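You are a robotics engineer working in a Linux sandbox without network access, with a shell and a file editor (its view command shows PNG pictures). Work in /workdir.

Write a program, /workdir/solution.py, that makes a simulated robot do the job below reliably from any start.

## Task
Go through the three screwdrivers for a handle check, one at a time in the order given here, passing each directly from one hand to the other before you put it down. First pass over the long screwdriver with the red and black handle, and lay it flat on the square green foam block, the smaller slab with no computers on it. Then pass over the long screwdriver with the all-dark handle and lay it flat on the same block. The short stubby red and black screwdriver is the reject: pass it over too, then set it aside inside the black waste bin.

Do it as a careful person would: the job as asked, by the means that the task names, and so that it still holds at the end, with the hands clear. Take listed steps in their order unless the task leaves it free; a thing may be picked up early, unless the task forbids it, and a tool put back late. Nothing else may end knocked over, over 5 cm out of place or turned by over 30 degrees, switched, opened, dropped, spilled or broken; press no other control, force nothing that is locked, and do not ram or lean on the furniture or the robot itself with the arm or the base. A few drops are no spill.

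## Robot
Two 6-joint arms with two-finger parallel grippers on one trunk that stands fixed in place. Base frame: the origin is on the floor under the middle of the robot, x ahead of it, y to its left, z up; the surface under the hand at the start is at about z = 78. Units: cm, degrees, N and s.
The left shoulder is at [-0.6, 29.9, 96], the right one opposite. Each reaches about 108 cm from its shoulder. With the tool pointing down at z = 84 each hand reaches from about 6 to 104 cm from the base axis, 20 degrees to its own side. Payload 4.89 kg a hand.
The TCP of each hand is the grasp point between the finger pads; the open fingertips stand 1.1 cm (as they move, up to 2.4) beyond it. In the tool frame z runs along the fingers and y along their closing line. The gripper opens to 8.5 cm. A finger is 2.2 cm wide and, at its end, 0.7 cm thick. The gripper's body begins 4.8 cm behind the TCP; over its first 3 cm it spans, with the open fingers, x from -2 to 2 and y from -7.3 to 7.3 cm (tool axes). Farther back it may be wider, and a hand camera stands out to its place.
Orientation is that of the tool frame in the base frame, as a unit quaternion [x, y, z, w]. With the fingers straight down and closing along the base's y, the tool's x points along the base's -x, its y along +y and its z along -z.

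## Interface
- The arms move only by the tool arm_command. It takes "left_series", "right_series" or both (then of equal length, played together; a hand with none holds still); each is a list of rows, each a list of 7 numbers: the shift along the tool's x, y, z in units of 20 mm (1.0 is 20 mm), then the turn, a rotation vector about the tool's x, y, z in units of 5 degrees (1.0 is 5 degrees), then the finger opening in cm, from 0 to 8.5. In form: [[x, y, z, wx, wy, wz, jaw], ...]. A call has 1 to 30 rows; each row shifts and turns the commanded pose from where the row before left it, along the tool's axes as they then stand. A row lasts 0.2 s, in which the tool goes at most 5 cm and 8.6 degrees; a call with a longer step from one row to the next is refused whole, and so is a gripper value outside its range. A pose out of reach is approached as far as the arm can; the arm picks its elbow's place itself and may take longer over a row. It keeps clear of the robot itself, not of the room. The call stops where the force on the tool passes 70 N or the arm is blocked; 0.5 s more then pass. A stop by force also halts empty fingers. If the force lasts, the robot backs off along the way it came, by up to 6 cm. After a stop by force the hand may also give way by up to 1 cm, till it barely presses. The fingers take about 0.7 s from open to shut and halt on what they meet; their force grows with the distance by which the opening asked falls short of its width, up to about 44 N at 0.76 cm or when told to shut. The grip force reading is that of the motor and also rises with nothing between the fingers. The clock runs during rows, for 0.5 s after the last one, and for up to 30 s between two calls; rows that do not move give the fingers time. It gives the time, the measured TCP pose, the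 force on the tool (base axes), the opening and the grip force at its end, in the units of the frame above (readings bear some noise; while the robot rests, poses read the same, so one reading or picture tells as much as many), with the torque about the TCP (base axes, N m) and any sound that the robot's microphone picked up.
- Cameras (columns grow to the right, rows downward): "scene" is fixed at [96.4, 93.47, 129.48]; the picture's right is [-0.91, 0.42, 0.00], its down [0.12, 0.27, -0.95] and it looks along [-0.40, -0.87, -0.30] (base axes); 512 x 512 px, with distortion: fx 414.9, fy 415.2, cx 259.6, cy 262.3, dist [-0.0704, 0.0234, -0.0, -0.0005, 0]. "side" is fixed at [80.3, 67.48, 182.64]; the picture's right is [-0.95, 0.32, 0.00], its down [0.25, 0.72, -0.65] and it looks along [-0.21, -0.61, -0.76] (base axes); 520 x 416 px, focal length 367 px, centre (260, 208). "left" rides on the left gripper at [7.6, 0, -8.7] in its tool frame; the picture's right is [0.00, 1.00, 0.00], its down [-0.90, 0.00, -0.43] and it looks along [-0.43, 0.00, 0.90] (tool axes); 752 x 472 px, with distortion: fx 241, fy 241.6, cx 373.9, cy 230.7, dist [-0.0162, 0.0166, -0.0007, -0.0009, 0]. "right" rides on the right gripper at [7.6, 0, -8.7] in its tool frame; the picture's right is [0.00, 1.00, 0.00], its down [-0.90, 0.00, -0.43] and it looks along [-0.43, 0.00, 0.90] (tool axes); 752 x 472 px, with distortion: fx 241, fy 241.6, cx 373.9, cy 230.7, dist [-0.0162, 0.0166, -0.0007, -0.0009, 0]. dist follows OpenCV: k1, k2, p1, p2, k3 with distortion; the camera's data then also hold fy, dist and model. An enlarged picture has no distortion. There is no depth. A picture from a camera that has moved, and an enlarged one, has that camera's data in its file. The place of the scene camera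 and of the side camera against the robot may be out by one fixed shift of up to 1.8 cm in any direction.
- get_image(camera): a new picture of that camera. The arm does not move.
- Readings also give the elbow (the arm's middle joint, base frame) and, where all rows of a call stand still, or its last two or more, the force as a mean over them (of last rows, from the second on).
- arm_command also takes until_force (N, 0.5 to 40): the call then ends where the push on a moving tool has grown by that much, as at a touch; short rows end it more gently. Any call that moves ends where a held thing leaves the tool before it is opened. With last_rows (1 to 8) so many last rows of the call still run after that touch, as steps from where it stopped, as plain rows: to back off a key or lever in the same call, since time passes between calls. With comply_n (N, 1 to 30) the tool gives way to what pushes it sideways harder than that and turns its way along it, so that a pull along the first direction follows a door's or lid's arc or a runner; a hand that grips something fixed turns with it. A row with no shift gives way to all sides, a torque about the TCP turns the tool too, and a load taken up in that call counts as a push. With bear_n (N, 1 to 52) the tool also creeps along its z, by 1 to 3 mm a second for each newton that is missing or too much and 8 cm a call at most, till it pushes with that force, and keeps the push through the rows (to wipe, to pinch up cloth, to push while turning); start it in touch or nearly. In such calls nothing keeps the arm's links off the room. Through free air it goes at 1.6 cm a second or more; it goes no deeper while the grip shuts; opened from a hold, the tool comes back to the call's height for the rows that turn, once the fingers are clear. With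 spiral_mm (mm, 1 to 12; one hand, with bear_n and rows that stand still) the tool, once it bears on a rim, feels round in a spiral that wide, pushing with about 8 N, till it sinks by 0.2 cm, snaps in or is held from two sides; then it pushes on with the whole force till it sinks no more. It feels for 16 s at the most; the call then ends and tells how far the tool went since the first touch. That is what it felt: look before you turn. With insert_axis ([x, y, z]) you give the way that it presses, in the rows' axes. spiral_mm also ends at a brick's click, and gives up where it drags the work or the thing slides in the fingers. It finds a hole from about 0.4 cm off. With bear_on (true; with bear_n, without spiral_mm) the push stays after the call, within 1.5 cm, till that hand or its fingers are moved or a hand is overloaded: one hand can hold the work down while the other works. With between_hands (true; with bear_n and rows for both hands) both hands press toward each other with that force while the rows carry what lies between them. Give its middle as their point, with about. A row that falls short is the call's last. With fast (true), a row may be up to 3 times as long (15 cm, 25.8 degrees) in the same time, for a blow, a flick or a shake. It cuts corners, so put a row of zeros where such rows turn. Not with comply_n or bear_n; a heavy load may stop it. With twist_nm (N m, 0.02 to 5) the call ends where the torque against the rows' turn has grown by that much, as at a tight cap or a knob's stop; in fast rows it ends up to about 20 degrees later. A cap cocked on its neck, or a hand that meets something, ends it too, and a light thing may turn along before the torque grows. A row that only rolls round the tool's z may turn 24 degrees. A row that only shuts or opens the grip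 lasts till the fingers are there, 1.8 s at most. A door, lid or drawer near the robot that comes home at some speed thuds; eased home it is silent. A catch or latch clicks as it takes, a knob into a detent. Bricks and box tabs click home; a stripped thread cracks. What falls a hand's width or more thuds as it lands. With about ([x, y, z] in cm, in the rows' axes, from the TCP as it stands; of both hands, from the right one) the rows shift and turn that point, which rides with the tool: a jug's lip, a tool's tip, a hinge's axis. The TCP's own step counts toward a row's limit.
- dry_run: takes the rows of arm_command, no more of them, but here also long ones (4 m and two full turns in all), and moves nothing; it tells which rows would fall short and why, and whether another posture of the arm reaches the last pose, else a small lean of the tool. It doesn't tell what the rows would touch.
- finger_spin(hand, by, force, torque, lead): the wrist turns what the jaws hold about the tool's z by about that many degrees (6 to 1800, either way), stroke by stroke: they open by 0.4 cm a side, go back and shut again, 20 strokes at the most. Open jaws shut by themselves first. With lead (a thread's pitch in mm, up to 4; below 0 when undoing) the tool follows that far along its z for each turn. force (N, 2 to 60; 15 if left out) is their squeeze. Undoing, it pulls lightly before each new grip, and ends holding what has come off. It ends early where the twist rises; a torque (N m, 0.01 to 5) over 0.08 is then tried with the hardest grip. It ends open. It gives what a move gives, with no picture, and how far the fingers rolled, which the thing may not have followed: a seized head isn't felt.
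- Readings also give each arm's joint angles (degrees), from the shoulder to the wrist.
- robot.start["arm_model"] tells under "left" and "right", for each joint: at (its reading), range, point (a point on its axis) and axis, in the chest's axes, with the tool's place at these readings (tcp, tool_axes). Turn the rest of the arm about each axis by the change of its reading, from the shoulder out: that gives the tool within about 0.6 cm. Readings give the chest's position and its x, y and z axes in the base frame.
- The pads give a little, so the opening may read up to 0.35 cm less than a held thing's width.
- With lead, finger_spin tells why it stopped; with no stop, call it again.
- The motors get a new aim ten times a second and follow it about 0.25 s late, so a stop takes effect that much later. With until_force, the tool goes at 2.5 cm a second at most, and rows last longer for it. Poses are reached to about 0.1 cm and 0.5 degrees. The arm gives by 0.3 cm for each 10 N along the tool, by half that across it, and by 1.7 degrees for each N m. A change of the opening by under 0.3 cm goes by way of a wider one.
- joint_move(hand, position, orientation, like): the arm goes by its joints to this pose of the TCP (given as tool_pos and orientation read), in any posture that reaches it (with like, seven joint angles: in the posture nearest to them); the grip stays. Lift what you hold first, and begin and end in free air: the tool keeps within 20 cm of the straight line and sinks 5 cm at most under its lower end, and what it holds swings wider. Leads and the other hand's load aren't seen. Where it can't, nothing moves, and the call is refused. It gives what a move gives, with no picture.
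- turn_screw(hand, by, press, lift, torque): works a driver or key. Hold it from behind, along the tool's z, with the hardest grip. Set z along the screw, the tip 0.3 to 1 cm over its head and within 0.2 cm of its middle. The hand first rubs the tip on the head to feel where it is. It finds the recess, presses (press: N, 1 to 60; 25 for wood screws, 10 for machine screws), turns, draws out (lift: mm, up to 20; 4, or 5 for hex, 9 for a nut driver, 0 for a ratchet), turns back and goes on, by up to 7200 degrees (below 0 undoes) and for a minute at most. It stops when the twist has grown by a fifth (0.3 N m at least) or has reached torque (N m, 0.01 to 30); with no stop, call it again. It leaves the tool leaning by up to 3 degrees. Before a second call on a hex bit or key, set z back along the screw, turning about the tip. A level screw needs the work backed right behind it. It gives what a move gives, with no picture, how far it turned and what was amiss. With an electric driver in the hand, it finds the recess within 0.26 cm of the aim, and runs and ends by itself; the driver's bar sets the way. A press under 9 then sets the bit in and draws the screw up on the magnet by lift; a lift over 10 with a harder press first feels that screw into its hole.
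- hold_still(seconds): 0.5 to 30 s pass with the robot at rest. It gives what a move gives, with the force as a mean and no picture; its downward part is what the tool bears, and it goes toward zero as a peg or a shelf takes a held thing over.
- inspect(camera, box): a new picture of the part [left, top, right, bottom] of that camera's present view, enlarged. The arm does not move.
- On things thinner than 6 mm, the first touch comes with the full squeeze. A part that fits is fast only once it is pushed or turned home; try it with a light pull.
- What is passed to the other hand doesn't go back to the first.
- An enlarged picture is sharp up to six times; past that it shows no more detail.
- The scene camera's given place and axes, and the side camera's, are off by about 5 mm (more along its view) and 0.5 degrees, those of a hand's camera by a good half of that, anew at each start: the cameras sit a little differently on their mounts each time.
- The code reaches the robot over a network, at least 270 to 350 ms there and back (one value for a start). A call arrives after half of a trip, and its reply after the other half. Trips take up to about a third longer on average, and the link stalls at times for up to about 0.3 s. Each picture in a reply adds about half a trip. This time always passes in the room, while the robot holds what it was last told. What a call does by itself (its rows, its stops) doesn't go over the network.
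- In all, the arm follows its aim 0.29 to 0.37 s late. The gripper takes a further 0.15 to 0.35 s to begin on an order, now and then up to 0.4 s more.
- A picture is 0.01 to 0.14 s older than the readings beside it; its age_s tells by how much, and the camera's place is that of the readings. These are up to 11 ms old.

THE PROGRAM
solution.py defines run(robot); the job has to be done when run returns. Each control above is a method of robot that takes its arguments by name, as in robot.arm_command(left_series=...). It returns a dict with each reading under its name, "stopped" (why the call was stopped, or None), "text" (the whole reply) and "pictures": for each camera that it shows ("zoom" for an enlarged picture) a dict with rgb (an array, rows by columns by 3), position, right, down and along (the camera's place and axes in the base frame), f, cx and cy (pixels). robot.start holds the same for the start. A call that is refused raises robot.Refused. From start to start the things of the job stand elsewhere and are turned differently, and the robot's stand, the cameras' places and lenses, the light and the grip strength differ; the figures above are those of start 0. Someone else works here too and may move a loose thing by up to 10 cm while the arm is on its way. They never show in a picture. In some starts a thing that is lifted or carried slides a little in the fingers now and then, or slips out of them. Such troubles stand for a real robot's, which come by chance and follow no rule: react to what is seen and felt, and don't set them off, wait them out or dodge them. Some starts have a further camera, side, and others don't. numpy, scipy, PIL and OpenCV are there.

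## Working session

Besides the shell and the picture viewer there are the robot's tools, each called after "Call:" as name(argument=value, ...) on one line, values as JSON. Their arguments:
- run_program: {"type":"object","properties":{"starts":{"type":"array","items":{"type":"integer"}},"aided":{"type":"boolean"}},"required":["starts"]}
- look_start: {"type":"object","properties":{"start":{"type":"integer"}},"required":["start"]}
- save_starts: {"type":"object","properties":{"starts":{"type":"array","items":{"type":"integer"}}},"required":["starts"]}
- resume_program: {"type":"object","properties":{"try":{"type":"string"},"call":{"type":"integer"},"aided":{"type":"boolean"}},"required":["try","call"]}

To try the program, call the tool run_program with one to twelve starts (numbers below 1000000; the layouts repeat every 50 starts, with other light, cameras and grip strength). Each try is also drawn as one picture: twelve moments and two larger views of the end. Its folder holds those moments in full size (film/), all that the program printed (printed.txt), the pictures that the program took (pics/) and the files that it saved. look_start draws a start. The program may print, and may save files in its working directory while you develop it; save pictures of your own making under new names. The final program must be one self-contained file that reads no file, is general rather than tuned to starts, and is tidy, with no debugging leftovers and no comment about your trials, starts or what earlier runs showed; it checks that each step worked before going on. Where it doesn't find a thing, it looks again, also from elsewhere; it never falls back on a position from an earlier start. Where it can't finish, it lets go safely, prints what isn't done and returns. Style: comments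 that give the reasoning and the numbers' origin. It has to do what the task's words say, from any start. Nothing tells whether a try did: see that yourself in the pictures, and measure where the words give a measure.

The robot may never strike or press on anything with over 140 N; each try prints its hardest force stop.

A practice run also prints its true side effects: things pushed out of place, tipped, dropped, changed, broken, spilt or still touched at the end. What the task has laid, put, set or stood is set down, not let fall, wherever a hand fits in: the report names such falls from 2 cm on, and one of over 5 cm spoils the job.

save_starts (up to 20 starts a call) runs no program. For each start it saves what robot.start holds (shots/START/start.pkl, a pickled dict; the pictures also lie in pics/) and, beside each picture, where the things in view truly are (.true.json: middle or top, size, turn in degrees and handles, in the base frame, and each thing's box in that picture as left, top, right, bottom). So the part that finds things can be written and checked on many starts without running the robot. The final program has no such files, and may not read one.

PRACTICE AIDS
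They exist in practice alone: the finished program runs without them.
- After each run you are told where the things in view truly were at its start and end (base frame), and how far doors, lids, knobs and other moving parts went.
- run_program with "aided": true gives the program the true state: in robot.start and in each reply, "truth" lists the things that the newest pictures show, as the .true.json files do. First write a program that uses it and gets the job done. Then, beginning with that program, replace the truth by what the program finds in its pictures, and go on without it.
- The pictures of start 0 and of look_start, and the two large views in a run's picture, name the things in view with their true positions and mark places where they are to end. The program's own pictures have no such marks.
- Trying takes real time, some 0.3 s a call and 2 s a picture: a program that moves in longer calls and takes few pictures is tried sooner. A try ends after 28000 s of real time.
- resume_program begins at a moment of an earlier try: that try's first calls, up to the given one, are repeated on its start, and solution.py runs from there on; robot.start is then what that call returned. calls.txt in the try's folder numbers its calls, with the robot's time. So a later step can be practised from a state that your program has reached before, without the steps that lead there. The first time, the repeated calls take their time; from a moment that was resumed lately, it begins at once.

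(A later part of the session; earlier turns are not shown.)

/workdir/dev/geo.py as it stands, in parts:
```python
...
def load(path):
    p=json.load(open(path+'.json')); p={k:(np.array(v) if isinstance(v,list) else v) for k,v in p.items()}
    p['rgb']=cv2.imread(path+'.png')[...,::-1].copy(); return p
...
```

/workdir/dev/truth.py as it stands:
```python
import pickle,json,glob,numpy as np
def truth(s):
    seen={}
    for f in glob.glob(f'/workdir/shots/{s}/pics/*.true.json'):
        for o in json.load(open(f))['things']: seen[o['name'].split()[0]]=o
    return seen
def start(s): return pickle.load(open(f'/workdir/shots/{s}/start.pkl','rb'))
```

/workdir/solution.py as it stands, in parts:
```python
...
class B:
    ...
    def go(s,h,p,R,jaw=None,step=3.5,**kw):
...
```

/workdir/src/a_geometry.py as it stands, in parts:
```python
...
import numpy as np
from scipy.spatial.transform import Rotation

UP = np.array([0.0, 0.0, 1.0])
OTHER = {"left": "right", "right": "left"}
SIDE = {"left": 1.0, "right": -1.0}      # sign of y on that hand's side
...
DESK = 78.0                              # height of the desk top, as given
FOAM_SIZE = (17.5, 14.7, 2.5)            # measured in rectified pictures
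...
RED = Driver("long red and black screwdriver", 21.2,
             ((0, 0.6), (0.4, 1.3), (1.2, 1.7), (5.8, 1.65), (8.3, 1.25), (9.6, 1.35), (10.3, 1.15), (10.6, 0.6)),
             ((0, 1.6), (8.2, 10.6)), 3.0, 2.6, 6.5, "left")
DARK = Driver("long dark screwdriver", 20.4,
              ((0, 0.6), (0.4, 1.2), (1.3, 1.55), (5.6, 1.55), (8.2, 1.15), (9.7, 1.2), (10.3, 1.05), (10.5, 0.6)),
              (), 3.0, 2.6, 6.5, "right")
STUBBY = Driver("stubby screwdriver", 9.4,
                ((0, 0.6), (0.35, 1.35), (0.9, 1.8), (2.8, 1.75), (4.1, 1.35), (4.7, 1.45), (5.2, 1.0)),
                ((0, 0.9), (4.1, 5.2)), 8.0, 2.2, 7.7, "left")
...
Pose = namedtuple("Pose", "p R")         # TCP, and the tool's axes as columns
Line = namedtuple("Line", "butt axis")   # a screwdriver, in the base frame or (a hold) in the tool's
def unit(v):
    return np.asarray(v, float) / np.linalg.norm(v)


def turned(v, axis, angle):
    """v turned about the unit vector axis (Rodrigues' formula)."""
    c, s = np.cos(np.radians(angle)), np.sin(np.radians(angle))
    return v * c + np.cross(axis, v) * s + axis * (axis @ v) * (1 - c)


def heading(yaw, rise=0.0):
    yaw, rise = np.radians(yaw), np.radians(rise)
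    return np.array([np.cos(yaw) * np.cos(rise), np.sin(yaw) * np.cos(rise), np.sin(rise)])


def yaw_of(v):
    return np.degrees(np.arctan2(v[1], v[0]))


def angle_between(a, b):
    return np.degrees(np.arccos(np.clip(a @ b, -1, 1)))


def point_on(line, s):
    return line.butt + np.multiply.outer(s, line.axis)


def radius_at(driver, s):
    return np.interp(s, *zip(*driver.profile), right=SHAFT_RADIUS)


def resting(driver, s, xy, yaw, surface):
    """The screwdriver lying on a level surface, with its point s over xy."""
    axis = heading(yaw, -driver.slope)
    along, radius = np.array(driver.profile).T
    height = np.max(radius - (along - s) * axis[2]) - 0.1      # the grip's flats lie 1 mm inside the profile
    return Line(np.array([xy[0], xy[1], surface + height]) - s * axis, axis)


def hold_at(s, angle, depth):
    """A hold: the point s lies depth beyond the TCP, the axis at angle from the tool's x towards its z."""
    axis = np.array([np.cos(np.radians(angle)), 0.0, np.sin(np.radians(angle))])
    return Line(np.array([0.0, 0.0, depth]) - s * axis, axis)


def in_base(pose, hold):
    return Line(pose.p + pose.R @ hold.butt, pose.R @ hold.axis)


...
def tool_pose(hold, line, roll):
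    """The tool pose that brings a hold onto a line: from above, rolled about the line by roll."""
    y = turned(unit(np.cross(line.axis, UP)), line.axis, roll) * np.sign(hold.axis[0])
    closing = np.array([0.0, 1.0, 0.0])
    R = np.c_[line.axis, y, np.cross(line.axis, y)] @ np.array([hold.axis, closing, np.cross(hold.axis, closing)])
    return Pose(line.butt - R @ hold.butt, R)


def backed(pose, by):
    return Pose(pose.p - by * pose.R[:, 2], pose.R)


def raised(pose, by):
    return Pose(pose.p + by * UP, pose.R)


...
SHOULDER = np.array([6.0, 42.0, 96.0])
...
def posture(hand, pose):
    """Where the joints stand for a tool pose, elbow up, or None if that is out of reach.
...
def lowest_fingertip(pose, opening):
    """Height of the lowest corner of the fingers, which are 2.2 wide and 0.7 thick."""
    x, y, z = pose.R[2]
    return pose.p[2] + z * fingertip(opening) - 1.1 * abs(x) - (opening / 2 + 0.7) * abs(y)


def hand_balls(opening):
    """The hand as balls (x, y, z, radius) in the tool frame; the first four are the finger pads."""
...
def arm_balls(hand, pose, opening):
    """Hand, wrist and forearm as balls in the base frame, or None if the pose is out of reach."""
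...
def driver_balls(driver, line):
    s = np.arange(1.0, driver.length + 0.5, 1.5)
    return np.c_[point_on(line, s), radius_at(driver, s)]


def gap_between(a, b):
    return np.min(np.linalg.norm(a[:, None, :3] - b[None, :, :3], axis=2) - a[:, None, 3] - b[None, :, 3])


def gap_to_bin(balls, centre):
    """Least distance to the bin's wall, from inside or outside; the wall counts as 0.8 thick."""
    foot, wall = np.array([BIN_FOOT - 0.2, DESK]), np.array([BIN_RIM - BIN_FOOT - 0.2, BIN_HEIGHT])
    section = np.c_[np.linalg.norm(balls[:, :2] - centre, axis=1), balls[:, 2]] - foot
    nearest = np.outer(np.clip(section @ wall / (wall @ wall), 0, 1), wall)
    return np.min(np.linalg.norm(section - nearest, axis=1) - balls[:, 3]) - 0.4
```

```bash
cd /workdir; cat > src/c_plan.py <<'E'


# ---------------------------------------------------------------------------
# Planning: of many candidate poses, take the cheapest that is in reach and clear.
# ---------------------------------------------------------------------------

OPEN = 8.5
PLAY = 0.9            # room on each side between an opened finger and the handle
AMPLE = 4.0           # a gap this wide needs no more care
LEAST_GAP = 0.8       # with the padding in the balls, this covers the error in the bin's place
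CLUTTER = 3.0         # chargers and plugs near the screwdrivers are about this tall
HOVER = 13.0          # from here the camera sees a whole screwdriver
STAND_OFF = 9.0       # the taking hand waits this far back
SPLAY = 60.0          # each hand leans this far from upright in the pass

Grasp = namedtuple("Grasp", "pose hold")
Pass = namedtuple("Pass", "giver taker")


def wide_for(driver, s):
    """The opening that goes round the screwdriver at s with some play."""
    return 2 * np.max(radius_at(driver, s + np.array([-1.1, 0, 1.1]))) + 2 * PLAY


def held_at(hold):
    """The s that lies between the pads."""
    return (np.array([0, 0, 1.0]) - hold.butt) @ hold.axis


def stations(hand):
    """Poses out of the other arm's way: one that overlooks the desk, and one further aside."""
    def station(x, y, z, turn):
        down = heading(turn * SIDE[hand], -80)
        back = unit(np.cross(down, np.cross(down, heading(turn * SIDE[hand]))))
        return Pose(np.array([x, y * SIDE[hand], z]), np.c_[back, np.cross(down, back), down])
    return station(54.0, 22.0, 122.0, 0), station(46.0, 44.0, 120.0, -25)


def way_between(hand, start, goal):
    """Poses 1 cm or 2 degrees apart on the straight way, spinning the way that the last joint allows."""
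    first, last = posture(hand, start), posture(hand, goal)
    z0, z1 = start.R[:, 2], goal.R[:, 2]
    if first is None or last is None:
        return None
    steps = 1 + int(max(np.linalg.norm(goal.p - start.p), angle_between(z0, z1) / 2, abs(last.spin - first.spin) / 2))
    poses, x = [start], start.R[:, 0]
    for t in np.linspace(0, 1, steps + 1)[1:]:
        p, z = start.p + t * (goal.p - start.p), unit(z0 + t * (z1 - z0))
        x = unit(x - z * (x @ z))
        now = posture(hand, Pose(p, np.c_[x, np.cross(z, x), z]))
        if now is None:
            return None
        x = turned(x, z, SIDE[hand] * (now.spin - first.spin - t * (last.spin - first.spin)))
        poses.append(Pose(p, np.c_[x, np.cross(z, x), z]))
    return poses


def gap_at(hand, pose, opening, bin_xy, load=None, other=None):
    """Least gap from the arm and its load (driver, hold) to the bin, the desk's clutter and the other arm."""
    balls = arm_balls(hand, pose, opening)
    if balls is None:
        return -np.inf
    gap = np.min(balls[6:, 2] - balls[6:, 3]) - DESK - CLUTTER + AMPLE / 2
    if load is not None:
        balls = np.vstack([balls, driver_balls(load[0], in_base(pose, load[1]))])
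    if bin_xy is not None:
        gap = min(gap, gap_to_bin(balls, bin_xy))
    if other is not None:
        gap = min(gap, gap_between(balls, other))
    return gap


def cost_of(hand, poses, opening, bin_xy, load=None):
    """What speaks against a run of poses: narrow gaps, a stretched arm, the last joint near its end."""
    gap = np.inf
    for pose in poses:
        gap = min(gap, gap_at(hand, pose, opening, bin_xy, load))
        if gap < LEAST_GAP:
            return np.inf
    joints = [posture(hand, pose) for pose in poses]
    return (max(0, AMPLE - gap) ** 2 + 0.5 * max(0, 3 - min(j.slack for j in joints)) ** 2
            + 0.1 * max(0, max(abs(j.spin) for j in joints) - 150))


def cheapest(options):
    """options: (cost known beforehand, function that gives the further cost and the plan)."""
    best, plan = np.inf, None
    for cost, work_out in sorted(options, key=lambda option: option[0]):
        if cost >= best:
            break
        more, candidate = work_out()
        if cost + more < best:
            best, plan = cost + more, candidate
    return best, plan


def plan_route(hand, start, goal, opening, bin_xy, load, other):
    """Legs from start to goal: straight if that is clear, else by way of higher and nearer points."""
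    def gap(pose):
        return gap_at(hand, pose, opening, bin_xy, load, other)

    def via(pose, height, pull):
        home = SHOULDER * [1, SIDE[hand], 1] - pose.p
        return Pose(pose.p + pull * heading(yaw_of(home)) + max(0, height - pose.p[2]) * UP, pose.R)

    routes = [[start, goal]]
    for height, pull in itertools.product((100, 108, 116, 124), (0, 12)):
        above_start, above_goal = via(start, height, pull), via(goal, height, pull)
        routes += [[start, above_start, goal], [start, above_goal, goal], [start, above_start, above_goal, goal]]
    wanted = min(AMPLE, gap(start), gap(goal)) - 0.3
    best, widest = None, min(LEAST_GAP, wanted) - 0.1
    for route in routes:
        legs = [way_between(hand, a, b) for a, b in zip(route, route[1:])]
        if any(leg is None for leg in legs):
            continue
        least = min(gap(pose) for leg in legs for pose in leg[::2])
        if least > widest:
            best, widest = legs, least
        if least >= wanted:
            break
    return best


def grasp_on(driver, line, s, camera_side, roll, pitch):
    """The grasp of a lying screwdriver at s, as deep as the surface under it lets the fingertips go."""
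    angle = -driver.slope if camera_side < 0 else driver.slope
    angle += pitch + (180 if camera_side < 0 else 0)
    pose = tool_pose(hold_at(s, angle, 0.0), line, roll)
    surface = point_on(line, s)[2] - (point_on(resting(driver, s, (0, 0), 0, 0.0), s)[2])
    openings = (wide_for(driver, s), 2 * radius_at(driver, s))
    short = surface + 0.35 - min(lowest_fingertip(pose, opening) for opening in openings)
    depth = max(0.9, short / -pose.R[2, 2])
    return Grasp(backed(pose, depth), hold_at(s, angle, depth))


def plan_pick(hand, driver, line, s, bin_xy):
    """Upright and with the camera over the shaft if there is room, else turned about or leaning."""
    def work_out(camera_side, roll, pitch):
        grasp = grasp_on(driver, line, s, camera_side, roll, pitch)
        poses = [backed(grasp.pose, by) for by in np.linspace(0, HOVER, 4)]
        return cost_of(hand, poses, wide_for(driver, s), bin_xy), grasp

    return cheapest([((side < 0) + (roll / 9) ** 2 + (pitch / 9) ** 2, lambda a=(side, roll, pitch): work_out(*a))
                     for side in (1, -1) for roll in (0, -6, 6, -12, 12, -18, 18)
                     for pitch in (0, -8, 8, -16, 16, -24, 24)])[1]


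def taker_hold(driver, lean):
    """The taking hand's hold: camera over the butt, the hand leaning towards the tip by lean."""
    return hold_at(driver.second, 180 + lean, 0.9)


def pass_poses(giver, first, second, line):
    """Both hands' poses for a screwdriver on this line, each leaning to its own side."""
    roll = SPLAY * SIDE[giver] * -np.sign(line.axis[0])
    return Pass(tool_pose(first, line, roll), tool_pose(second, line, -roll))


def plan_pass(giver, driver, first, second, near_x, bin_xy):
    """Where to pass: low over the middle of the desk, so that a slip would land on it."""
    taker = OTHER[giver]

    def work_out(ahead, y, height, yaw):
        axis = heading(yaw)
        line = Line(np.array([near_x + ahead, y, DESK + height]) - driver.second * axis, axis)
        poses = pass_poses(giver, first, second, line)
        cost = (cost_of(giver, [poses.giver, backed(poses.giver, STAND_OFF)], OPEN, bin_xy, (driver, first))
                + cost_of(taker, [poses.taker, backed(poses.taker, STAND_OFF)], OPEN, bin_xy))
        if np.isfinite(cost) and gap_between(arm_balls(giver, poses.giver, 3.5)[6:],
                                             arm_balls(taker, poses.taker, 5.5)[6:]) < 1.5:
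            cost = np.inf
        return cost, poses

    return cheapest([((ahead / 8) ** 2 + ((y - 8) / 8) ** 2 + (height - 14) / 6 + (turn / 30) ** 2,
                      lambda a=(ahead, y, height, way + turn): work_out(*a))
                     for ahead in (0, -5, 5) for y in (8, 0, 16, 24) for height in (14, 20, 26, 34)
                     for way in (0, 180) for turn in (0, -15, 15, -30, 30, -45, 45)])[1]


def foam_lines(driver, foam):
    """Places on the block as (cost, line): 3.2 to either side of its middle, best along its long side.

    The screwdrivers are longer than the block; they are shifted 1 cm towards
    the tip so that the handle, which bears the weight, is well on it.
    """
    for turn, across in itertools.product(range(0, 360, 15), (-3.2, 3.2)):
        axis = heading(foam.yaw + turn)
        xy = foam.xy + (axis + across * np.cross(UP, axis))[:2]
        askew = min(turn % 90, -turn % 90)
        cost = 1.5 * np.sin(np.radians(turn)) ** 2 + askew / 10
        yield cost, resting(driver, driver.length / 2, xy, foam.yaw + turn, DESK + FOAM_SIZE[2])


def laying_options(hand, driver, holds, line, bin_xy, cost=0.0):
    def work_out(hold, roll):
        pose = tool_pose(hold, line, roll)
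        poses = [pose, backed(pose, 6.0)]
        return cost_of(hand, poses, wide_for(driver, held_at(hold)), bin_xy, (driver, hold)), Grasp(pose, hold)

    return [(cost + (np.degrees(np.arcsin(hold.axis[2])) / 18) ** 2 + (roll / 7) ** 2,
             lambda a=(hold, roll): work_out(*a))
            for hold in holds for roll in (0, -7, 7, -14, 14, -21, 21)]


def plan_laying(hand, driver, holds, foam, bin_xy, neighbour, follower):
    """The place on the block and the best of the possible holds for it.

    neighbour: balls of a screwdriver that lies there already. follower: the one
    still to come, whose hand must be able to reach the place that is left.
    """
    def place_left(line):
        """What it will cost to lay the follower beside this line."""
        across = unit(np.cross(UP, line.axis))[:2]
        middle = point_on(line, driver.length / 2)[:2]
        xy = middle - 2 * across * ((middle - foam.xy) @ across)
        options = []
        for turn in (0, 180):
            beside = resting(follower, follower.length / 2, xy - (turn > 0) * 2 * line.axis[:2],
                             yaw_of(line.axis) + turn, DESK + FOAM_SIZE[2])
            options += laying_options(OTHER[follower.giver], follower,
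                                      [taker_hold(follower, lean) for lean in LEANS], beside, bin_xy)
        return min(cheapest(options)[0], 30.0)

    def work_out(line):
        cost, grasp = cheapest(laying_options(hand, driver, holds, line, bin_xy))
        if grasp is not None and follower is not None:
            cost += place_left(line)
        return cost, grasp

    options = []
    for cost, line in foam_lines(driver, foam):
        if neighbour is not None:
            # The opened fingers need PLAY and their own 0.7 beside the handle.
            room = gap_between(driver_balls(driver, line), neighbour)
            if room < PLAY + 0.7 + 0.3:
                continue
            cost += 2 * max(0, 2.8 - room)
        options.append((cost, lambda line=line: work_out(line)))
    return cheapest(options)[1]


LEANS = (0, 12, 24, 36)       # leaning gains reach and takes the wrist away from the bin
BIN_LEAN = 45                 # held so by its shaft, the stubby hangs well below the fingers
BIN_FLOOR = DESK + 0.4


def plan_binning(hand, driver, hold, bin_xy):
    """The pose that brings the stubby to the bin's floor, or as near to it as the wrist allows.

    The hand goes straight down, with the wrist over the rim. Tilting the fingers
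    back towards the robot lifts the wrist.
    """
    opening = wide_for(driver, held_at(hold))
    out = yaw_of(np.append(bin_xy, 0) - SHOULDER * [1, SIDE[hand], 1])

    def work_out(tilt, spin, back, aside, short):
        z = heading(out + 180, tilt - 90)
        x = turned(unit(np.cross(z, np.cross(z, heading(out)))), z, spin)
        pose = Pose(np.append(bin_xy, 0.0) - back * heading(out) + aside * heading(out + 90), np.c_[x, np.cross(z, x), z])
        balls = driver_balls(driver, in_base(pose, hold))
        lowest = min(np.min(balls[:, 2] - balls[:, 3]), lowest_fingertip(pose, opening))
        pose = raised(pose, BIN_FLOOR + short - lowest)
        poses = [raised(pose, by) for by in (-0.3, 4, 8, 12, 16, 20, 24, 30)]
        return cost_of(hand, poses, opening, bin_xy, (driver, hold)), pose

    return cheapest([(3 * short + (tilt / 20) ** 2, lambda a=(tilt, spin, back, aside, short): work_out(*a))
                     for tilt in (0, 8, 16) for spin in range(-150, 151, 30) for back in (-1.5, 0, 1.5, 3)
                     for aside in (-1.5, 0, 1.5) for short in (0, 1, 2, 3, 4)])[1]
E
cat > dev/t_plan.py <<'E'
exec(open('/workdir/src/a_geometry.py').read())
Foam=namedtuple("Foam","xy yaw")
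exec(open('/workdir/src/c_plan.py').read())
import sys,time; sys.path.insert(0,'/workdir/dev')
from truth import *
np.set_printoptions(precision=1,suppress=True)
def desc(h,P,o,b,load=None):
    j=posture(h,P); return 'tilt%2.0f g%.1f sl%.0f sp%4.0f'%(angle_between(P.R[:,2],-UP),min(9.9,gap_at(h,P,o,b,load)),j.slack,j.spin)
for s in map(int,sys.argv[1:]):
    T=truth(s); b=np.array(T['waste']['centre'][:2]); foam=Foam(np.array(T['foam']['centre'][:2]),T['foam']['yaw']+90-11)
    nb=None; near=np.mean([T[k]['centre'][0] for k in ('flat','cross','stubby')])
    for drv,k in ((RED,'flat'),(DARK,'cross'),(STUBBY,'stubby')):
        t=time.time()
        line=resting(drv,drv.length/2,T[k]['centre'][:2],T[k]['yaw'],DESK); g=drv.giver; r=OTHER[g]
        G=plan_pick(g,drv,line,drv.first,b)
        out=f'{s} {k:6s} '
        if G is None: print(out,'NO PICK'); continue
        out+='pick '+desc(g,G.pose,5,b)+' d%.1f'%(G.hold.butt+drv.first*G.hold.axis)[2]
        if drv is STUBBY:
            hold=taker_hold(drv,BIN_LEAN); P=plan_binning(r,drv,hold,b)
            out+=' | bin '+desc(r,P,2.4,b,(drv,hold))+' %s'%(P.p-[*b,0])
        else:
            L=plan_laying(r,drv,[taker_hold(drv,l) for l in LEANS],foam,b,nb,DARK if drv is RED else None)
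            if L is None: print(out,'NO LAY'); continue
            hold=L.hold; ln=in_base(L.pose,hold); nb=driver_balls(drv,ln)
            out+=' | lay '+desc(r,L.pose,5,b)+' lean%2.0f roll%2.0f turn%3.0f'%(abs(np.degrees(np.arcsin(hold.axis[2]))),abs(np.degrees(np.arcsin(L.pose.R[2,1]))),(yaw_of(ln.axis)-foam.yaw)%180)
        H=plan_pass(g,drv,G.hold,hold,near,b)
        if H is None: print(out,'NO PASS'); continue
        out+=' | pass %s yaw%4.0f sp %4.0f %4.0f'%(H.giver.p.round(0),yaw_of(H.giver.R@G.hold.axis),posture(g,H.giver).spin,posture(r,H.taker).spin)
        print(out,'%.1fs'%(time.time()-t))
E
python3 dev/t_plan.py 0 1 8 12 19 23 24 33
```

```text
0 flat   pick tilt 0 g6.4 sl44 sp 113 d0.9 | lay tilt 3 g4.5 sl14 sp -64 lean 0 roll 0 turn  0 | pass [61.  8. 92.] yaw 165 sp  -31 -127 0.2s
0 cross  pick tilt 8 g4.2 sl38 sp  -6 d1.2 | lay tilt 3 g8.5 sl17 sp 110 lean 0 roll 0 turn  0 | pass [53.  8. 93.] yaw -15 sp -130  -29 0.1s
0 stubby pick tilt 0 g6.3 sl17 sp -12 d0.9 | bin tilt 8 g1.6 sl13 sp-129 [-3.1  1.2 86.1] | pass [63.  7. 92.] yaw 165 sp  145 -108 4.2s
1 flat   pick tilt 0 g6.4 sl29 sp  83 d0.9 | lay tilt27 g3.6 sl7 sp-162 lean24 roll 0 turn  0 | pass [68.  9. 92.] yaw 180 sp   -7 -127 2.6s
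1 cross  pick tilt18 g3.3 sl44 sp  77 d1.8 | lay tilt17 g7.8 sl2 sp-157 lean12 roll 7 turn  0 | pass [60.  8. 93.] yaw -15 sp -126  -40 0.5s
1 stubby pick tilt 0 g6.3 sl20 sp-128 d0.9 | bin tilt 8 g1.8 sl15 sp 139 [-2.9 -1.7 86.4] | pass [70.  9. 92.] yaw 180 sp  -15 -118 4.0s
8 flat   pick tilt 0 g6.4 sl29 sp -89 d0.9 | lay tilt27 g4.0 sl3 sp-113 lean24 roll 0 turn165 | pass [65.  9. 92.] yaw 180 sp   -7 -127 2.7s
8 cross  pick tilt 0 g6.4 sl44 sp -14 d1.1 | lay tilt27 g7.5 sl2 sp 155 lean24 roll 0 turn165 | pass [58.  7. 93.] yaw  -0 sp   33  -34 0.2s
8 stubby pick tilt 0 g6.3 sl9 sp -58 d0.9 | bin tilt 0 g1.0 sl13 sp 140 [-3.  -0.1 86.8] | pass [67.  9. 92.] yaw 180 sp  -15 -117 5.3s
12 flat   pick tilt 0 g6.4 sl44 sp 141 d0.9 | lay tilt27 g3.1 sl2 sp-119 lean24 roll 0 turn  0 | pass [65.  9. 92.] yaw 180 sp   -7 -127 0.9s
12 cross  pick tilt 0 g6.4 sl28 sp  43 d1.1 | lay tilt 3 g8.5 sl6 sp -17 lean 0 roll 0 turn  0 | pass [57.  8. 93.] yaw -15 sp -124  -29 0.1sTraceback (most recent call last):
  File "/workdir/dev/t_plan.py", line 21, in <module>
    out+=' | bin '+desc(r,P,2.4,b,(drv,hold))+' %s'%(P.p-[*b,0])
                   ~~~~^^^^^^^^^^^^^^^^^^^^^^
  File "/workdir/dev/t_plan.py", line 8, in desc
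    j=posture(h,P); return 'tilt%2.0f g%.1f sl%.0f sp%4.0f'%(angle_between(P.R[:,2],-UP),min(9.9,gap_at(h,P,o,b,load)),j.slack,j.spin)
  File "<string>", line 130, in posture
AttributeError: 'NoneType' object has no attribute 'R'
```

```bash
cd /workdir; python3 - <<'E'
import re
s=open('src/c_plan.py').read()
i=s.index('def plan_binning')
s=s[:i]+'''def plan_binning(hand, driver, hold, bin_xy):
    """The pose that brings the stubby to the bin's floor, or as near to it as the wrist allows.

    The hand goes straight down with its widest part, from plug to camera,
    centred in the bin. Tilting the fingers back towards the robot lifts the
    wrist off the rim.
    """
    opening = wide_for(driver, held_at(hold))
    out = yaw_of(np.append(bin_xy, 0) - SHOULDER * [1, SIDE[hand], 1])

    def work_out(tilt, spin, short):
        z = heading(out + 180, tilt - 90)
        x = turned(unit(np.cross(z, np.cross(z, heading(out)))), z, spin)
        R = np.c_[x, np.cross(z, x), z]
        pose = Pose(np.append(bin_xy, 0.0) - R @ [2.0, 0.0, -10.0], R)
        balls = driver_balls(driver, in_base(pose, hold))
        lowest = min(np.min(balls[:, 2] - balls[:, 3]), lowest_fingertip(pose, opening))
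        pose = raised(pose, BIN_FLOOR + short - lowest)
        poses = [raised(pose, by) for by in (0, 4, 8, 12, 16, 20, 24, 30)]
        return cost_of(hand, poses, opening, bin_xy, (driver, hold)), pose

    return cheapest([(4 * short + (tilt / 20) ** 2, lambda a=(tilt, spin, short): work_out(*a))
                     for tilt in (0, 6, 12, 18) for spin in range(-160, 161, 20) for short in (0, 1, 2, 3, 4, 5)])[1]
'''
s=s.replace("BIN_LEAN = 45 ","BIN_LEAN = 55 ")
s=s.replace("(side < 0) + (roll / 9) ** 2 + (pitch / 9) ** 2","(side < 0) + (roll / 5) ** 2 + (pitch / 7) ** 2").replace("for roll in (0, -6, 6, -12, 12, -18, 18)\n","for roll in (0, -4, 4, -8, 8, -12, 12, -17, 17)\n")
open('src/c_plan.py','w').write(s)
E
python3 dev/t_plan.py $(seq 0 39) | cut -c1-170 > /tmp/o; grep -E "NO|tilt[1-9]|g[0-2]\.|sl[0-2] " /tmp/o | awk 'NR<=70'
```

```text
0 stubby pick tilt 0 g6.3 sl17 sp -12 d0.9 | bin tilt 6 g2.0 sl14 sp 150 [-2.8 -0.9 86.9] | pass [63.  7. 92.] yaw 165 sp  145 -107 1.3s
1 flat   pick tilt 0 g6.4 sl29 sp  83 d0.9 | lay tilt27 g3.6 sl7 sp-162 lean24 roll 0 turn  0 | pass [68.  9. 92.] yaw 180 sp   -7 -127 1.8s
1 cross  pick tilt11 g2.0 sl39 sp  74 d1.5 | lay tilt17 g7.8 sl2 sp-157 lean12 roll 7 turn  0 | pass [60.  7. 93.] yaw  -0 sp -138  -21 0.3s
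1 stubby pick tilt 0 g6.3 sl20 sp-128 d0.9 | bin tilt 6 g2.0 sl16 sp 149 [-2.8 -0.9 86.9] | pass [70.  9. 92.] yaw 180 sp  -15 -116 1.0s
2 stubby pick tilt 0 g6.3 sl17 sp  23 d0.9 | bin tilt 0 g1.2 sl14 sp 150 [-1.7 -1.  86.6] | pass [61.  9. 92.] yaw 180 sp  -15 -114 2.0s
3 stubby pick tilt 0 g6.3 sl27 sp 113 d0.9 | bin tilt 6 g2.0 sl20 sp 149 [-2.8 -1.  86.9] | pass [55.  9. 92.] yaw 180 sp  -15 -112 1.2s
4 flat   pick tilt 0 g6.4 sl27 sp -40 d0.9 | lay tilt27 g5.7 sl9 sp -72 lean24 roll 0 turn  0 | pass [54.  9. 92.] yaw 180 sp   -8 -123 0.5s
4 cross  pick tilt 0 g6.4 sl52 sp 102 d1.1 | lay tilt15 g8.2 sl4 sp 118 lean12 roll 0 turn  0 | pass [46.  8. 93.] yaw -15 sp -120  -40 0.1s
4 stubby pick tilt 0 g6.3 sl27 sp  -9 d0.9 | bin tilt 6 g2.0 sl24 sp 148 [-2.9 -0.9 86.9] | pass [56.  7. 92.] yaw 165 sp  145 -105 1.2s
5 flat   pick tilt 0 g6.4 sl39 sp   5 d0.9 | lay tilt27 g5.3 sl5 sp -44 lean24 roll 0 turn  0 | pass [55.  9. 92.] yaw 180 sp   -8 -123 0.6s
5 stubby pick tilt 0 g6.3 sl22 sp -49 d0.9 | bin tilt 6 g2.0 sl23 sp 148 [-2.8 -1.1 86.9] | pass [56.  9. 92.] yaw 180 sp  -15 -113 1.5s
6 stubby pick tilt 0 g6.3 sl15 sp -19 d0.9 | bin tilt 0 g1.2 sl13 sp 150 [-1.7 -1.  86.6] | pass [66.  7. 92.] yaw 165 sp  145 -108 1.9s
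7 stubby pick tilt 0 g6.3 sl24 sp -69 d0.9 | bin tilt 6 g2.0 sl16 sp 149 [-2.8 -1.1 86.9] | pass [57.  9. 92.] yaw 180 sp  -15 -113 1.1s
8 flat   pick tilt 0 g6.4 sl29 sp -89 d0.9 | lay tilt27 g4.0 sl3 sp-113 lean24 roll 0 turn165 | pass [65.  9. 92.] yaw 180 sp   -7 -127 2.9s
8 cross  pick tilt 0 g6.4 sl44 sp -14 d1.1 | lay tilt27 g7.5 sl2 sp 155 lean24 roll 0 turn165 | pass [58.  7. 93.] yaw  -0 sp   33  -34 0.1sTraceback (most recent call last):
  File "/workdir/dev/t_plan.py", line 21, in <module>
    out+=' | bin '+desc(r,P,2.4,b,(drv,hold))+' %s'%(P.p-[*b,0])
                   ~~~~^^^^^^^^^^^^^^^^^^^^^^
  File "/workdir/dev/t_plan.py", line 8, in desc
    j=posture(h,P); return 'tilt%2.0f g%.1f sl%.0f sp%4.0f'%(angle_between(P.R[:,2],-UP),min(9.9,gap_at(h,P,o,b,load)),j.slack,j.spin)
  File "<string>", line 130, in posture
AttributeError: 'NoneType' object has no attribute 'R'
```

```bash
cd /workdir; python3 - <<'E'
import re
s=open('src/c_plan.py').read()
i=s.index('def plan_binning')
s=s[:i]+'''def plan_binning(hand, driver, hold, bin_xy):
    """Poses from over the rim down to where the stubby meets the bin's floor, or as near as the wrist allows.

    The hand's widest part, from plug to camera, is kept centred in the bin.
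    Tilting the fingers back towards the robot lifts the wrist off the rim at
    the bottom; tilting them outwards gains reach at the top.
    """
    opening = wide_for(driver, held_at(hold))
    out = yaw_of(np.append(bin_xy, 0) - SHOULDER * [1, SIDE[hand], 1])
    over_rim = BIN_HEIGHT + 3.0

    def pose_at(height, tilt, spin):
        z = heading(out + 180, tilt - 90)
        x = turned(unit(np.cross(z, np.cross(z, heading(out)))), z, spin)
        R = np.c_[x, np.cross(z, x), z]
        centred = [2.0, 0.0, np.interp(height, (8, 22), (-10, 0))]
        pose = Pose(np.append(bin_xy, 0.0) - R @ centred, R)
        balls = driver_balls(driver, in_base(pose, hold))
        lowest = min(np.min(balls[:, 2] - balls[:, 3]), lowest_fingertip(pose, opening))
        return raised(pose, BIN_FLOOR + height - lowest)

    def work_out(low_tilt, top_tilt, spin, short):
        poses = [pose_at(height, np.interp(height, (4, over_rim), (low_tilt, top_tilt)), spin)
                 for height in np.linspace(over_rim, short, 9)]
        return cost_of(hand, poses[::-1], opening, bin_xy, (driver, hold)), poses

    return cheapest([(4 * short + (low / 20) ** 2 + (top / 20) ** 2, lambda a=(low, top, spin, short): work_out(*a))
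                     for low in (0, 6, 12, 18) for top in (0, -12, -24) for spin in range(-160, 161, 20)
                     for short in (0, 1, 2, 3, 4, 5)])[1]
'''
open('src/c_plan.py','w').write(s)
s=open('dev/t_plan.py').read()
s=s.replace("P=plan_binning(r,drv,hold,b)","PP=plan_binning(r,drv,hold,b); P=PP[-1]; out+=' top%.0f g%.1f'%(angle_between(PP[0].R[:,2],-UP),min(gap_at(r,q,2.4,b,(drv,hold)) for q in PP))")
open('dev/t_plan.py','w').write(s)
E
python3 dev/t_plan.py $(seq 0 39) | cut -c1-170 > /tmp/o; grep -E "NO|pick tilt[1-9 ][1-9]|g[0-1]\.|sl[0-1] |roll[12 ][1-9]|lean36" /tmp/o | awk 'NR<=70'; grep stubby /tmp/o | tail -5
```

```text
0 cross  pick tilt 8 g4.2 sl38 sp  -6 d1.2 | lay tilt 3 g8.5 sl17 sp 110 lean 0 roll 0 turn  0 | pass [53.  8. 93.] yaw -15 sp -130  -29 0.1s
1 cross  pick tilt11 g2.0 sl39 sp  74 d1.5 | lay tilt17 g7.8 sl2 sp-157 lean12 roll 7 turn  0 | pass [60.  7. 93.] yaw  -0 sp -138  -21 0.3s
10 flat   pick tilt 0 g6.4 sl32 sp -84 d0.9 | lay tilt 8 g2.5 sl4 sp 132 lean 0 roll 7 turn  0 | pass [64.  8. 92.] yaw 165 sp  -31 -128 1.4s
10 cross  pick tilt 4 g4.3 sl36 sp  90 d1.2 | lay tilt 8 g8.0 sl5 sp -94 lean 0 roll 7 turn  0 | pass [56.  8. 93.] yaw -15 sp -124  -29 0.1s
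14 flat   pick tilt 0 g6.4 sl21 sp -63 d0.9 | lay tilt17 g4.0 sl11 sp -68 lean12 roll 7 turn  0 | pass [66.  9. 92.] yaw 180 sp   -7 -137 1.8s
14 cross  pick tilt 0 g6.4 sl34 sp -84 d1.1 | lay tilt28 g7.2 sl3 sp 108 lean24 roll 7 turn  0 | pass [58.  8. 93.] yaw -15 sp -124  -47 0.1s
15 cross  pick tilt 8 g3.2 sl50 sp -41 d1.2 | lay tilt 3 g8.5 sl8 sp 119 lean 0 roll 0 turn  0 | pass [45.  8. 93.] yaw -15 sp -126  -29 0.1s
17 cross  pick tilt 4 g4.6 sl33 sp -41 d1.2 | lay tilt 3 g8.5 sl20 sp   6 lean 0 roll 0 turn180 | pass [51.  8. 93.] yaw -15 sp -122  -29 0.1s
19 cross  pick tilt 8 g3.9 sl38 sp  27 d1.2 | lay tilt 3 g8.5 sl28 sp  -6 lean 0 roll 0 turn180 | pass [50.  8. 93.] yaw -15 sp -128  -29 0.1s
23 cross  pick tilt 8 g1.4 sl49 sp  68 d1.4 | lay tilt 3 g8.5 sl20 sp -14 lean 0 roll 0 turn  0 | pass [46.  8. 93.] yaw -15 sp -120  -29 0.3s
24 flat   pick tilt 0 g6.4 sl47 sp 157 d0.9 | lay tilt39 g4.6 sl3 sp-111 lean36 roll 0 turn 60 | pass [63.  9. 92.] yaw 180 sp   -7 -119 2.2s
24 cross  pick tilt 4 g4.1 sl35 sp -77 d1.2 | lay tilt15 g5.0 sl5 sp 155 lean12 roll 0 turn 60 | pass [55.  8. 93.] yaw -15 sp -123  -40 0.1s
25 flat   pick tilt 0 g6.4 sl47 sp 129 d0.9 | lay tilt28 g3.7 sl5 sp-131 lean24 roll 7 turn 90 | pass [58.  9. 92.] yaw 180 sp   -8 -124 1.7s
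26 cross  pick tilt 9 g3.2 sl39 sp -58 d1.4 | lay tilt 3 g8.5 sl6 sp -46 lean 0 roll 0 turn180 | pass [54.  8. 93.] yaw -15 sp -130  -29 0.1s
28 cross  pick tilt 4 g3.0 sl40 sp -63 d1.2 | lay tilt 3 g8.5 sl12 sp  30 lean 0 roll 0 turn  0 | pass [49.  8. 93.] yaw -15 sp -121  -29 0.1s
29 cross  pick tilt 4 g4.8 sl41 sp -91 d1.2 | lay tilt 3 g8.5 sl7 sp -99 lean 0 roll 0 turn  0 | pass [51.  8. 93.] yaw -15 sp -122  -29 0.1s
32 cross  pick tilt 8 g2.8 sl38 sp  -4 d1.2 | lay tilt 3 g8.5 sl24 sp -88 lean 0 roll 0 turn  0 | pass [49.  8. 93.] yaw -15 sp -128  -29 0.1s
33 cross  pick tilt17 g0.9 sl45 sp -91 d1.8 | lay tilt 3 g4.7 sl8 sp  88 lean 0 roll 0 turn  0 | pass [53.  8. 93.] yaw -15 sp -123  -29 0.4s
35 cross  pick tilt 4 g4.2 sl27 sp  -7 d1.2 | lay tilt 3 g8.5 sl7 sp  77 lean 0 roll 0 turn  0 | pass [58.  8. 93.] yaw -15 sp -124  -29 0.1s
37 cross  pick tilt 4 g4.4 sl42 sp  77 d1.2 | lay tilt 3 g8.5 sl17 sp  -8 lean 0 roll 0 turn180 | pass [53.  8. 93.] yaw -15 sp -123  -29 0.1s
39 flat   pick tilt 0 g6.4 sl36 sp -18 d0.9 | lay tilt 8 g3.2 sl5 sp 139 lean 0 roll 7 turn  0 | pass [59.  8. 92.] yaw 165 sp  -31 -126 0.5s
35 stubby pick tilt 0 g6.3 sl24 sp-140 d0.9 top12 g2.0 | bin tilt 6 g2.0 sl10 sp 150 [-2.8 -1.  86.9] | pass [67.  9. 92.] yaw 180 sp  -15 -115 4.6s
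36 stubby pick tilt 0 g6.3 sl31 sp-138 d0.9 top0 g2.0 | bin tilt 6 g2.0 sl17 sp 149 [-2.7 -1.2 86.9] | pass [60.  9. 92.] yaw 180 sp  -15 -114 4.0s
37 stubby pick tilt 0 g6.3 sl14 sp -68 d0.9 top0 g2.0 | bin tilt 6 g2.0 sl20 sp 149 [-2.8 -1.2 86.9] | pass [63.  9. 92.] yaw 180 sp  -15 -114 4.4s
38 stubby pick tilt 0 g6.3 sl20 sp 142 d0.9 top0 g2.0 | bin tilt 6 g2.0 sl13 sp 150 [-2.9 -0.8 86.9] | pass [63.  9. 92.] yaw 180 sp  -15 -114 4.4s
39 stubby pick tilt 0 g6.3 sl18 sp 147 d0.9 top0 g2.0 | bin tilt 6 g2.0 sl14 sp 149 [-2.7 -1.2 86.9] | pass [60.  9. 92.] yaw 180 sp  -15 -114 4.0s
```

```bash
cd /workdir; sed -i 's/(-3.2, 3.2)/(-3.4, 3.4)/; s/3.2 to either side/3.4 to either side/' src/c_plan.py; cat > src/d_hands.py <<'E'


# ---------------------------------------------------------------------------
# Moving the hands
# ---------------------------------------------------------------------------

class Trouble(Exception):
    """A step didn't work; the job goes on from what can then be seen."""


class Slipped(Trouble):
    """The screwdriver has left the fingers."""


class Hands:
    """Turns poses into rows for arm_command, and keeps the newest readings and what each hand holds."""

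    def __init__(self, robot):
        self.robot = robot
        self.readings = robot.start
        self.jaw = {"left": OPEN, "right": OPEN}
        self.load = {"left": None, "right": None}       # (driver, hold)

    def pose(self, hand):
        return Pose(np.array(self.readings[hand + "_tool_pos"], float),
                    Rotation.from_quat(self.readings[hand + "_orientation"]).as_matrix())

    def width(self, hand):
        return self.readings[hand + "_width"]

    def balls(self, hand):
        """That arm and its load as an obstacle for the other."""
        pose = self.pose(hand)
        balls = arm_balls(hand, pose, self.width(hand))
        if balls is None:
            balls = hand_balls(self.width(hand))
            balls[:, :3] = pose.p + balls[:, :3] @ pose.R.T
        if self.load[hand] is not None:
            driver, hold = self.load[hand]
            balls = np.vstack([balls, driver_balls(driver, in_base(pose, hold))])
        return balls

    def command(self, hand, rows, **options):
        rows = [[float(v) for v in row] + [float(self.jaw[hand])] for row in rows]
        self.readings = self.robot.arm_command(**{hand + "_series": rows}, **options)
        return self.readings["stopped"]

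    def set_jaw(self, hand, opening):
        self.jaw[hand] = min(opening, OPEN)
        self.command(hand, [[0] * 6] * 3)
        return self.width(hand)

    def check_grip(self, hand):
        """Fingers that were told to shut read 0 unless there is something between them."""
        if self.load[hand] is not None and self.width(hand) < 0.15:
            self.load[hand] = None
            raise Slipped("it slipped out of the %s hand" % hand)

    def follow(self, hand, poses, step=3.0, **options):
        """Go along closely spaced poses, step cm a row and easing in and out. Returns why it stopped early, or None."""
        points = np.array([pose.p for pose in poses])
        turns = Rotation.from_matrix([pose.R for pose in poses])
        # Rows needed between neighbours; a row may turn 8.6 degrees.
        needed = np.maximum(np.linalg.norm(np.diff(points, axis=0), axis=1) / step,
                            np.degrees((turns[:-1].inv() * turns[1:]).magnitude()) / 7.5)
        clock = np.r_[0, np.cumsum(needed + 1e-6)]
        between = Slerp(clock, turns)
        calls = np.linspace(0, clock[-1], 1 + int(np.ceil(clock[-1] / 26)))
        for begin, end in zip(calls, calls[1:]):
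            count = int(np.ceil(end - begin)) + 3
            pace = np.minimum(3, np.minimum(np.arange(count, 0, -1), np.arange(1, count + 1)))
            times = np.clip(begin + (end - begin) * np.cumsum(pace) / pace.sum(), 0, clock[-1])
            rows, (p, R) = [], self.pose(hand)
            for t, next_R in zip(times, between(times).as_matrix()):
                next_p = np.array([np.interp(t, clock, points[:, k]) for k in range(3)])
                rows.append([*(R.T @ (next_p - p) / 2), *(Rotation.from_matrix(R.T @ next_R).as_rotvec(degrees=True) / 5)])
                p, R = next_p, next_R
            stopped = self.command(hand, rows, **options)
            if stopped and self.load[hand] is not None:
                self.command(hand, [[0] * 6] * 3)        # time for emptied fingers to shut
            self.check_grip(hand)
            if stopped:
                return stopped
        return None

    def straight(self, hand, goal, step=2.0, **options):
        return self.follow(hand, [self.pose(hand), goal], step, **options)

    def arrived(self, hand, goal, within=0.6):
        now = self.pose(hand)
        return (np.linalg.norm(now.p - goal.p) < within
                and Rotation.from_matrix(now.R.T @ goal.R).magnitude() < np.radians(3))

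    def travel(self, hand, goal, bin_xy):
        """Through free air to a pose, round the bin and the other arm."""
        for _ in range(3):
            if self.arrived(hand, goal, 0.4):
                return
            legs = plan_route(hand, self.pose(hand), goal, max(self.jaw[hand], self.width(hand)), bin_xy,
                              self.load[hand], self.balls(OTHER[hand]))
            if legs is None:
                raise Trouble("no clear way for the %s arm" % hand)
            for leg in legs:
                if self.follow(hand, leg, 3.0 if self.load[hand] else 4.0):
                    break
        if not self.arrived(hand, goal, 1.0):
            raise Trouble("the %s arm didn't get where it was sent" % hand)
E
sed -i 's/^from scipy.spatial.transform import Rotation$/from scipy.spatial.transform import Rotation, Slerp/' src/a_geometry.py
cat > src/aided_job.py <<'E'
import json, time
Foam=namedtuple("Foam","xy yaw")
KEY={RED.name:'flat',DARK.name:'cross',STUBBY.name:'stubby'}
np.set_printoptions(precision=2,suppress=True)
class Spy:
    def __init__(s,robot): s.r=robot; s.start=robot.start; s.Refused=robot.Refused; s.last=robot.start; s.T={}; s.log=[]; s.note(robot.start); s.tag=''
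    def note(s,r):
        for o in r.get('truth') or []:
            k=o['name'].split()[0]
            if k in ('foam','waste','flat','cross','stubby'): s.T[k]=o
    def __getattr__(s,n):
        def f(**kw):
            r=getattr(s.r,n)(**kw)
            if r.get('pictures'):
                s.note(r)
                s.log.append(dict(tag=s.tag,call=n,kw=kw,pic=list(r['pictures'].values())[0],truth=r.get('truth'),T=dict(s.T),readings={k:v for k,v in s.last.items() if k not in ('pictures','text','truth')}))
            else:
                s.last=r
                extra=[l for l in r['text'].split('\n') if not l.startswith(('clock','left_','right_','chest','left joints','right joints','truth'))]
                if r['stopped'] or extra: print('   !',r['clock'],r['stopped'],extra,r['left_width'],r['right_width'],r['left_force'],r['right_force'])
            return r
        return f
def run(robot):
    import pickle
    spy=Spy(robot)
    try: aided(spy)
    finally: pickle.dump(spy.log,open('log.pkl','wb'))
def aided(robot):
    H=Hands(robot); T=robot.T
    def look(tag,*cams):
        robot.tag=tag
        for c in cams: robot.get_image(camera=c)
    def zoom(tag,hand,P,half):
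        pic=robot.log[[i for i,l in enumerate(robot.log) if l['call']=='get_image' and l['kw']['camera']==hand][-1]]['pic']
        d=P-pic['position']; z=d@pic['along']; u=pic['f']*(d@pic['right'])/z+pic['cx']; v=pic['f']*(d@pic['down'])/z+pic['cy']; r=half*pic['f']/z
        robot.tag=tag
        robot.inspect(camera=hand,box=[int(max(0,u-r)),int(max(0,v-r)),int(min(751,u+r)),int(min(471,v+r))])
    binxy=lambda: np.array(T['waste']['centre'][:2])
    foam=lambda: Foam(np.array(T['foam']['centre'][:2]),T['foam']['yaw']+90-11)
    def lying(d):
        o=T[KEY[d.name]]; return resting(d,d.length/2,o['centre'][:2],o['yaw'],o['foot_top_z'][0])
    def rel(tag,hand,d):
        o=T[KEY[d.name]]; P=H.pose(hand); c=np.array(o['centre']); h=np.array(o['handles'][0])
        want=point_on(H.load[hand][1],d.length/2) if H.load[hand] else 0
        print('  ',tag,hand,'t',H.readings['clock'],'centre in tool',P.R.T@(c-P.p),'want',want,'axis',P.R.T@unit(c-h),'yaw',o['yaw'],'tilt',o['tilt'],'w',H.width(hand),'F',H.readings[hand+'_force'],H.readings[hand+'_moment'])
    def state(tag): print(tag,{k:(o['centre'],o['yaw'],o['tilt']) for k,o in T.items()})
    state('start')
    H.travel('right',stations('right')[0],binxy()); H.travel('left',stations('left')[0],binxy())
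    look('survey','left','right'); state('survey')
    for d in (RED,DARK,STUBBY): zoom('zoom '+KEY[d.name],d.giver if d is not STUBBY else 'right',np.array(T[KEY[d.name]]['centre']),15)
    near=np.mean([T[k]['centre'][0] for k in ('flat','cross','stubby')])
    nb=None
    for d in (RED,DARK,STUBBY):
      k=KEY[d.name]; g=d.giver; r=OTHER[g]
      for attempt in range(3):
       try:
        print('==',k)
        H.travel(r,stations(r)[1],binxy())
        for i in range(3):
            line=lying(d); G=plan_pick(g,d,line,d.first,binxy())
            H.travel(g,backed(G.pose,HOVER),binxy())
            look('hover '+k,g)
            if np.linalg.norm(lying(d).butt-line.butt)<0.5: break
            state('moved')
        H.set_jaw(g,wide_for(d,d.first))
        H.straight(g,backed(G.pose,4)); look('close '+k,g)
        if np.linalg.norm(lying(d).butt-line.butt)>0.5: state('moved late'); H.straight(g,backed(G.pose,HOVER)); continue
        H.straight(g,G.pose,0.5,until_force=8)
        H.set_jaw(g,0); H.load[g]=(d,G.hold); look('gripped '+k,g); rel('gripped',g,d)
        H.straight(g,backed(G.pose,HOVER)); look('lifted '+k,g); rel('lifted',g,d)
        if d is STUBBY: hold=taker_hold(d,BIN_LEAN)
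        else: hold=plan_laying(r,d,[taker_hold(d,l) for l in LEANS],foam(),binxy(),nb,DARK if d is RED else None).hold
        P=plan_pass(g,d,G.hold,hold,near,binxy())
        H.travel(g,P.giver,binxy()); H.travel(r,backed(P.taker,STAND_OFF),binxy())
        look('offer '+k,g,r); rel('offer',g,d)
        H.set_jaw(r,wide_for(d,d.second) if d is not STUBBY else 3.0)
        o=T[k]; c=np.array(o['centre']); ln=in_base(H.pose(g),G.hold); shift=c-point_on(ln,d.length/2); print('   shift',shift)
        tp=Pose(P.taker.p+(shift if np.linalg.norm(shift)>0.4 else 0),P.taker.R)
        H.straight(r,backed(tp,3)); H.straight(r,tp,0.5,until_force=6); print('   taker err',H.pose(r).p-tp.p)
        H.set_jaw(r,0); look('both '+k,r,'side'); rel('both',g,d)
        H.load[r]=(d,hold); rel('both',r,d); H.load[g]=None
        H.set_jaw(g,wide_for(d,d.first)+0.6); H.straight(g,backed(P.giver,STAND_OFF)); H.set_jaw(g,OPEN)
        look('taken '+k,g,r); rel('taken',r,d)
        H.travel(g,stations(g)[0 if d is not STUBBY else 0],binxy())
        if d is STUBBY:
            PP=plan_binning(r,d,hold,binxy()); H.travel(r,PP[0],binxy()); b0=binxy()
            look('overbin '+k,g,r); rel('overbin',r,d)
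            if np.linalg.norm(b0-binxy())>0.3: state('bin moved'); PP=plan_binning(r,d,hold,binxy()); H.travel(r,PP[0],binxy())
            H.follow(r,PP[:-1],1.5); H.straight(r,raised(PP[-1],1.2),0.5,until_force=6); st=H.straight(r,raised(PP[-1],-0.6),0.15,until_force=4)
            look('inbin '+k,r,'side','scene'); rel('inbin',r,d); print('   z',H.pose(r).p-PP[-1].p,T[k])
            H.load[r]=None; H.set_jaw(r,3.0); look('released '+k,r); print(T[k])
            H.follow(r,[H.pose(r)]+PP[-2::-1],1.5); H.set_jaw(r,OPEN); look('done '+k,r); print(T[k])
        else:
            for i in range(3):
                f0=foam(); L=plan_laying(r,d,[hold],f0,binxy(),nb,DARK if d is RED else None)
                H.travel(r,backed(L.pose,6),binxy()); look('overfoam '+k,g,r); rel('overfoam',r,d)
                if np.linalg.norm(f0.xy-foam().xy)<0.3: break
                state('foam moved')
            H.straight(r,raised(L.pose,1.2),1.0); H.straight(r,raised(L.pose,-1.0),0.15,until_force=5)
            look('down '+k,r); rel('down',r,d); print('   z',H.pose(r).p-L.pose.p,T[k])
            H.load[r]=None; H.set_jaw(r,wide_for(d,d.second)-0.4); H.straight(r,backed(L.pose,6)); H.set_jaw(r,OPEN)
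            look('done '+k,g,r); print(T[k]); nb=driver_balls(d,lying(d))
        H.travel(r,stations(r)[0],binxy()); look('after '+k,g,r); state('after')
        break
       except Slipped as e:
        print('SLIP',e,H.readings['clock'],H.pose(g).p,H.pose(r).p)
        for h in (g,r): H.set_jaw(h,OPEN); H.load[h]=None
        look('slipped '+k,g,r); state('slipped')
        for h in (g,r): H.travel(h,stations(h)[0],binxy())
        look('survey','left','right'); state('survey')
E
cat src/a_geometry.py src/c_plan.py src/d_hands.py src/aided_job.py > solution.py
```

```text
(no output)
```

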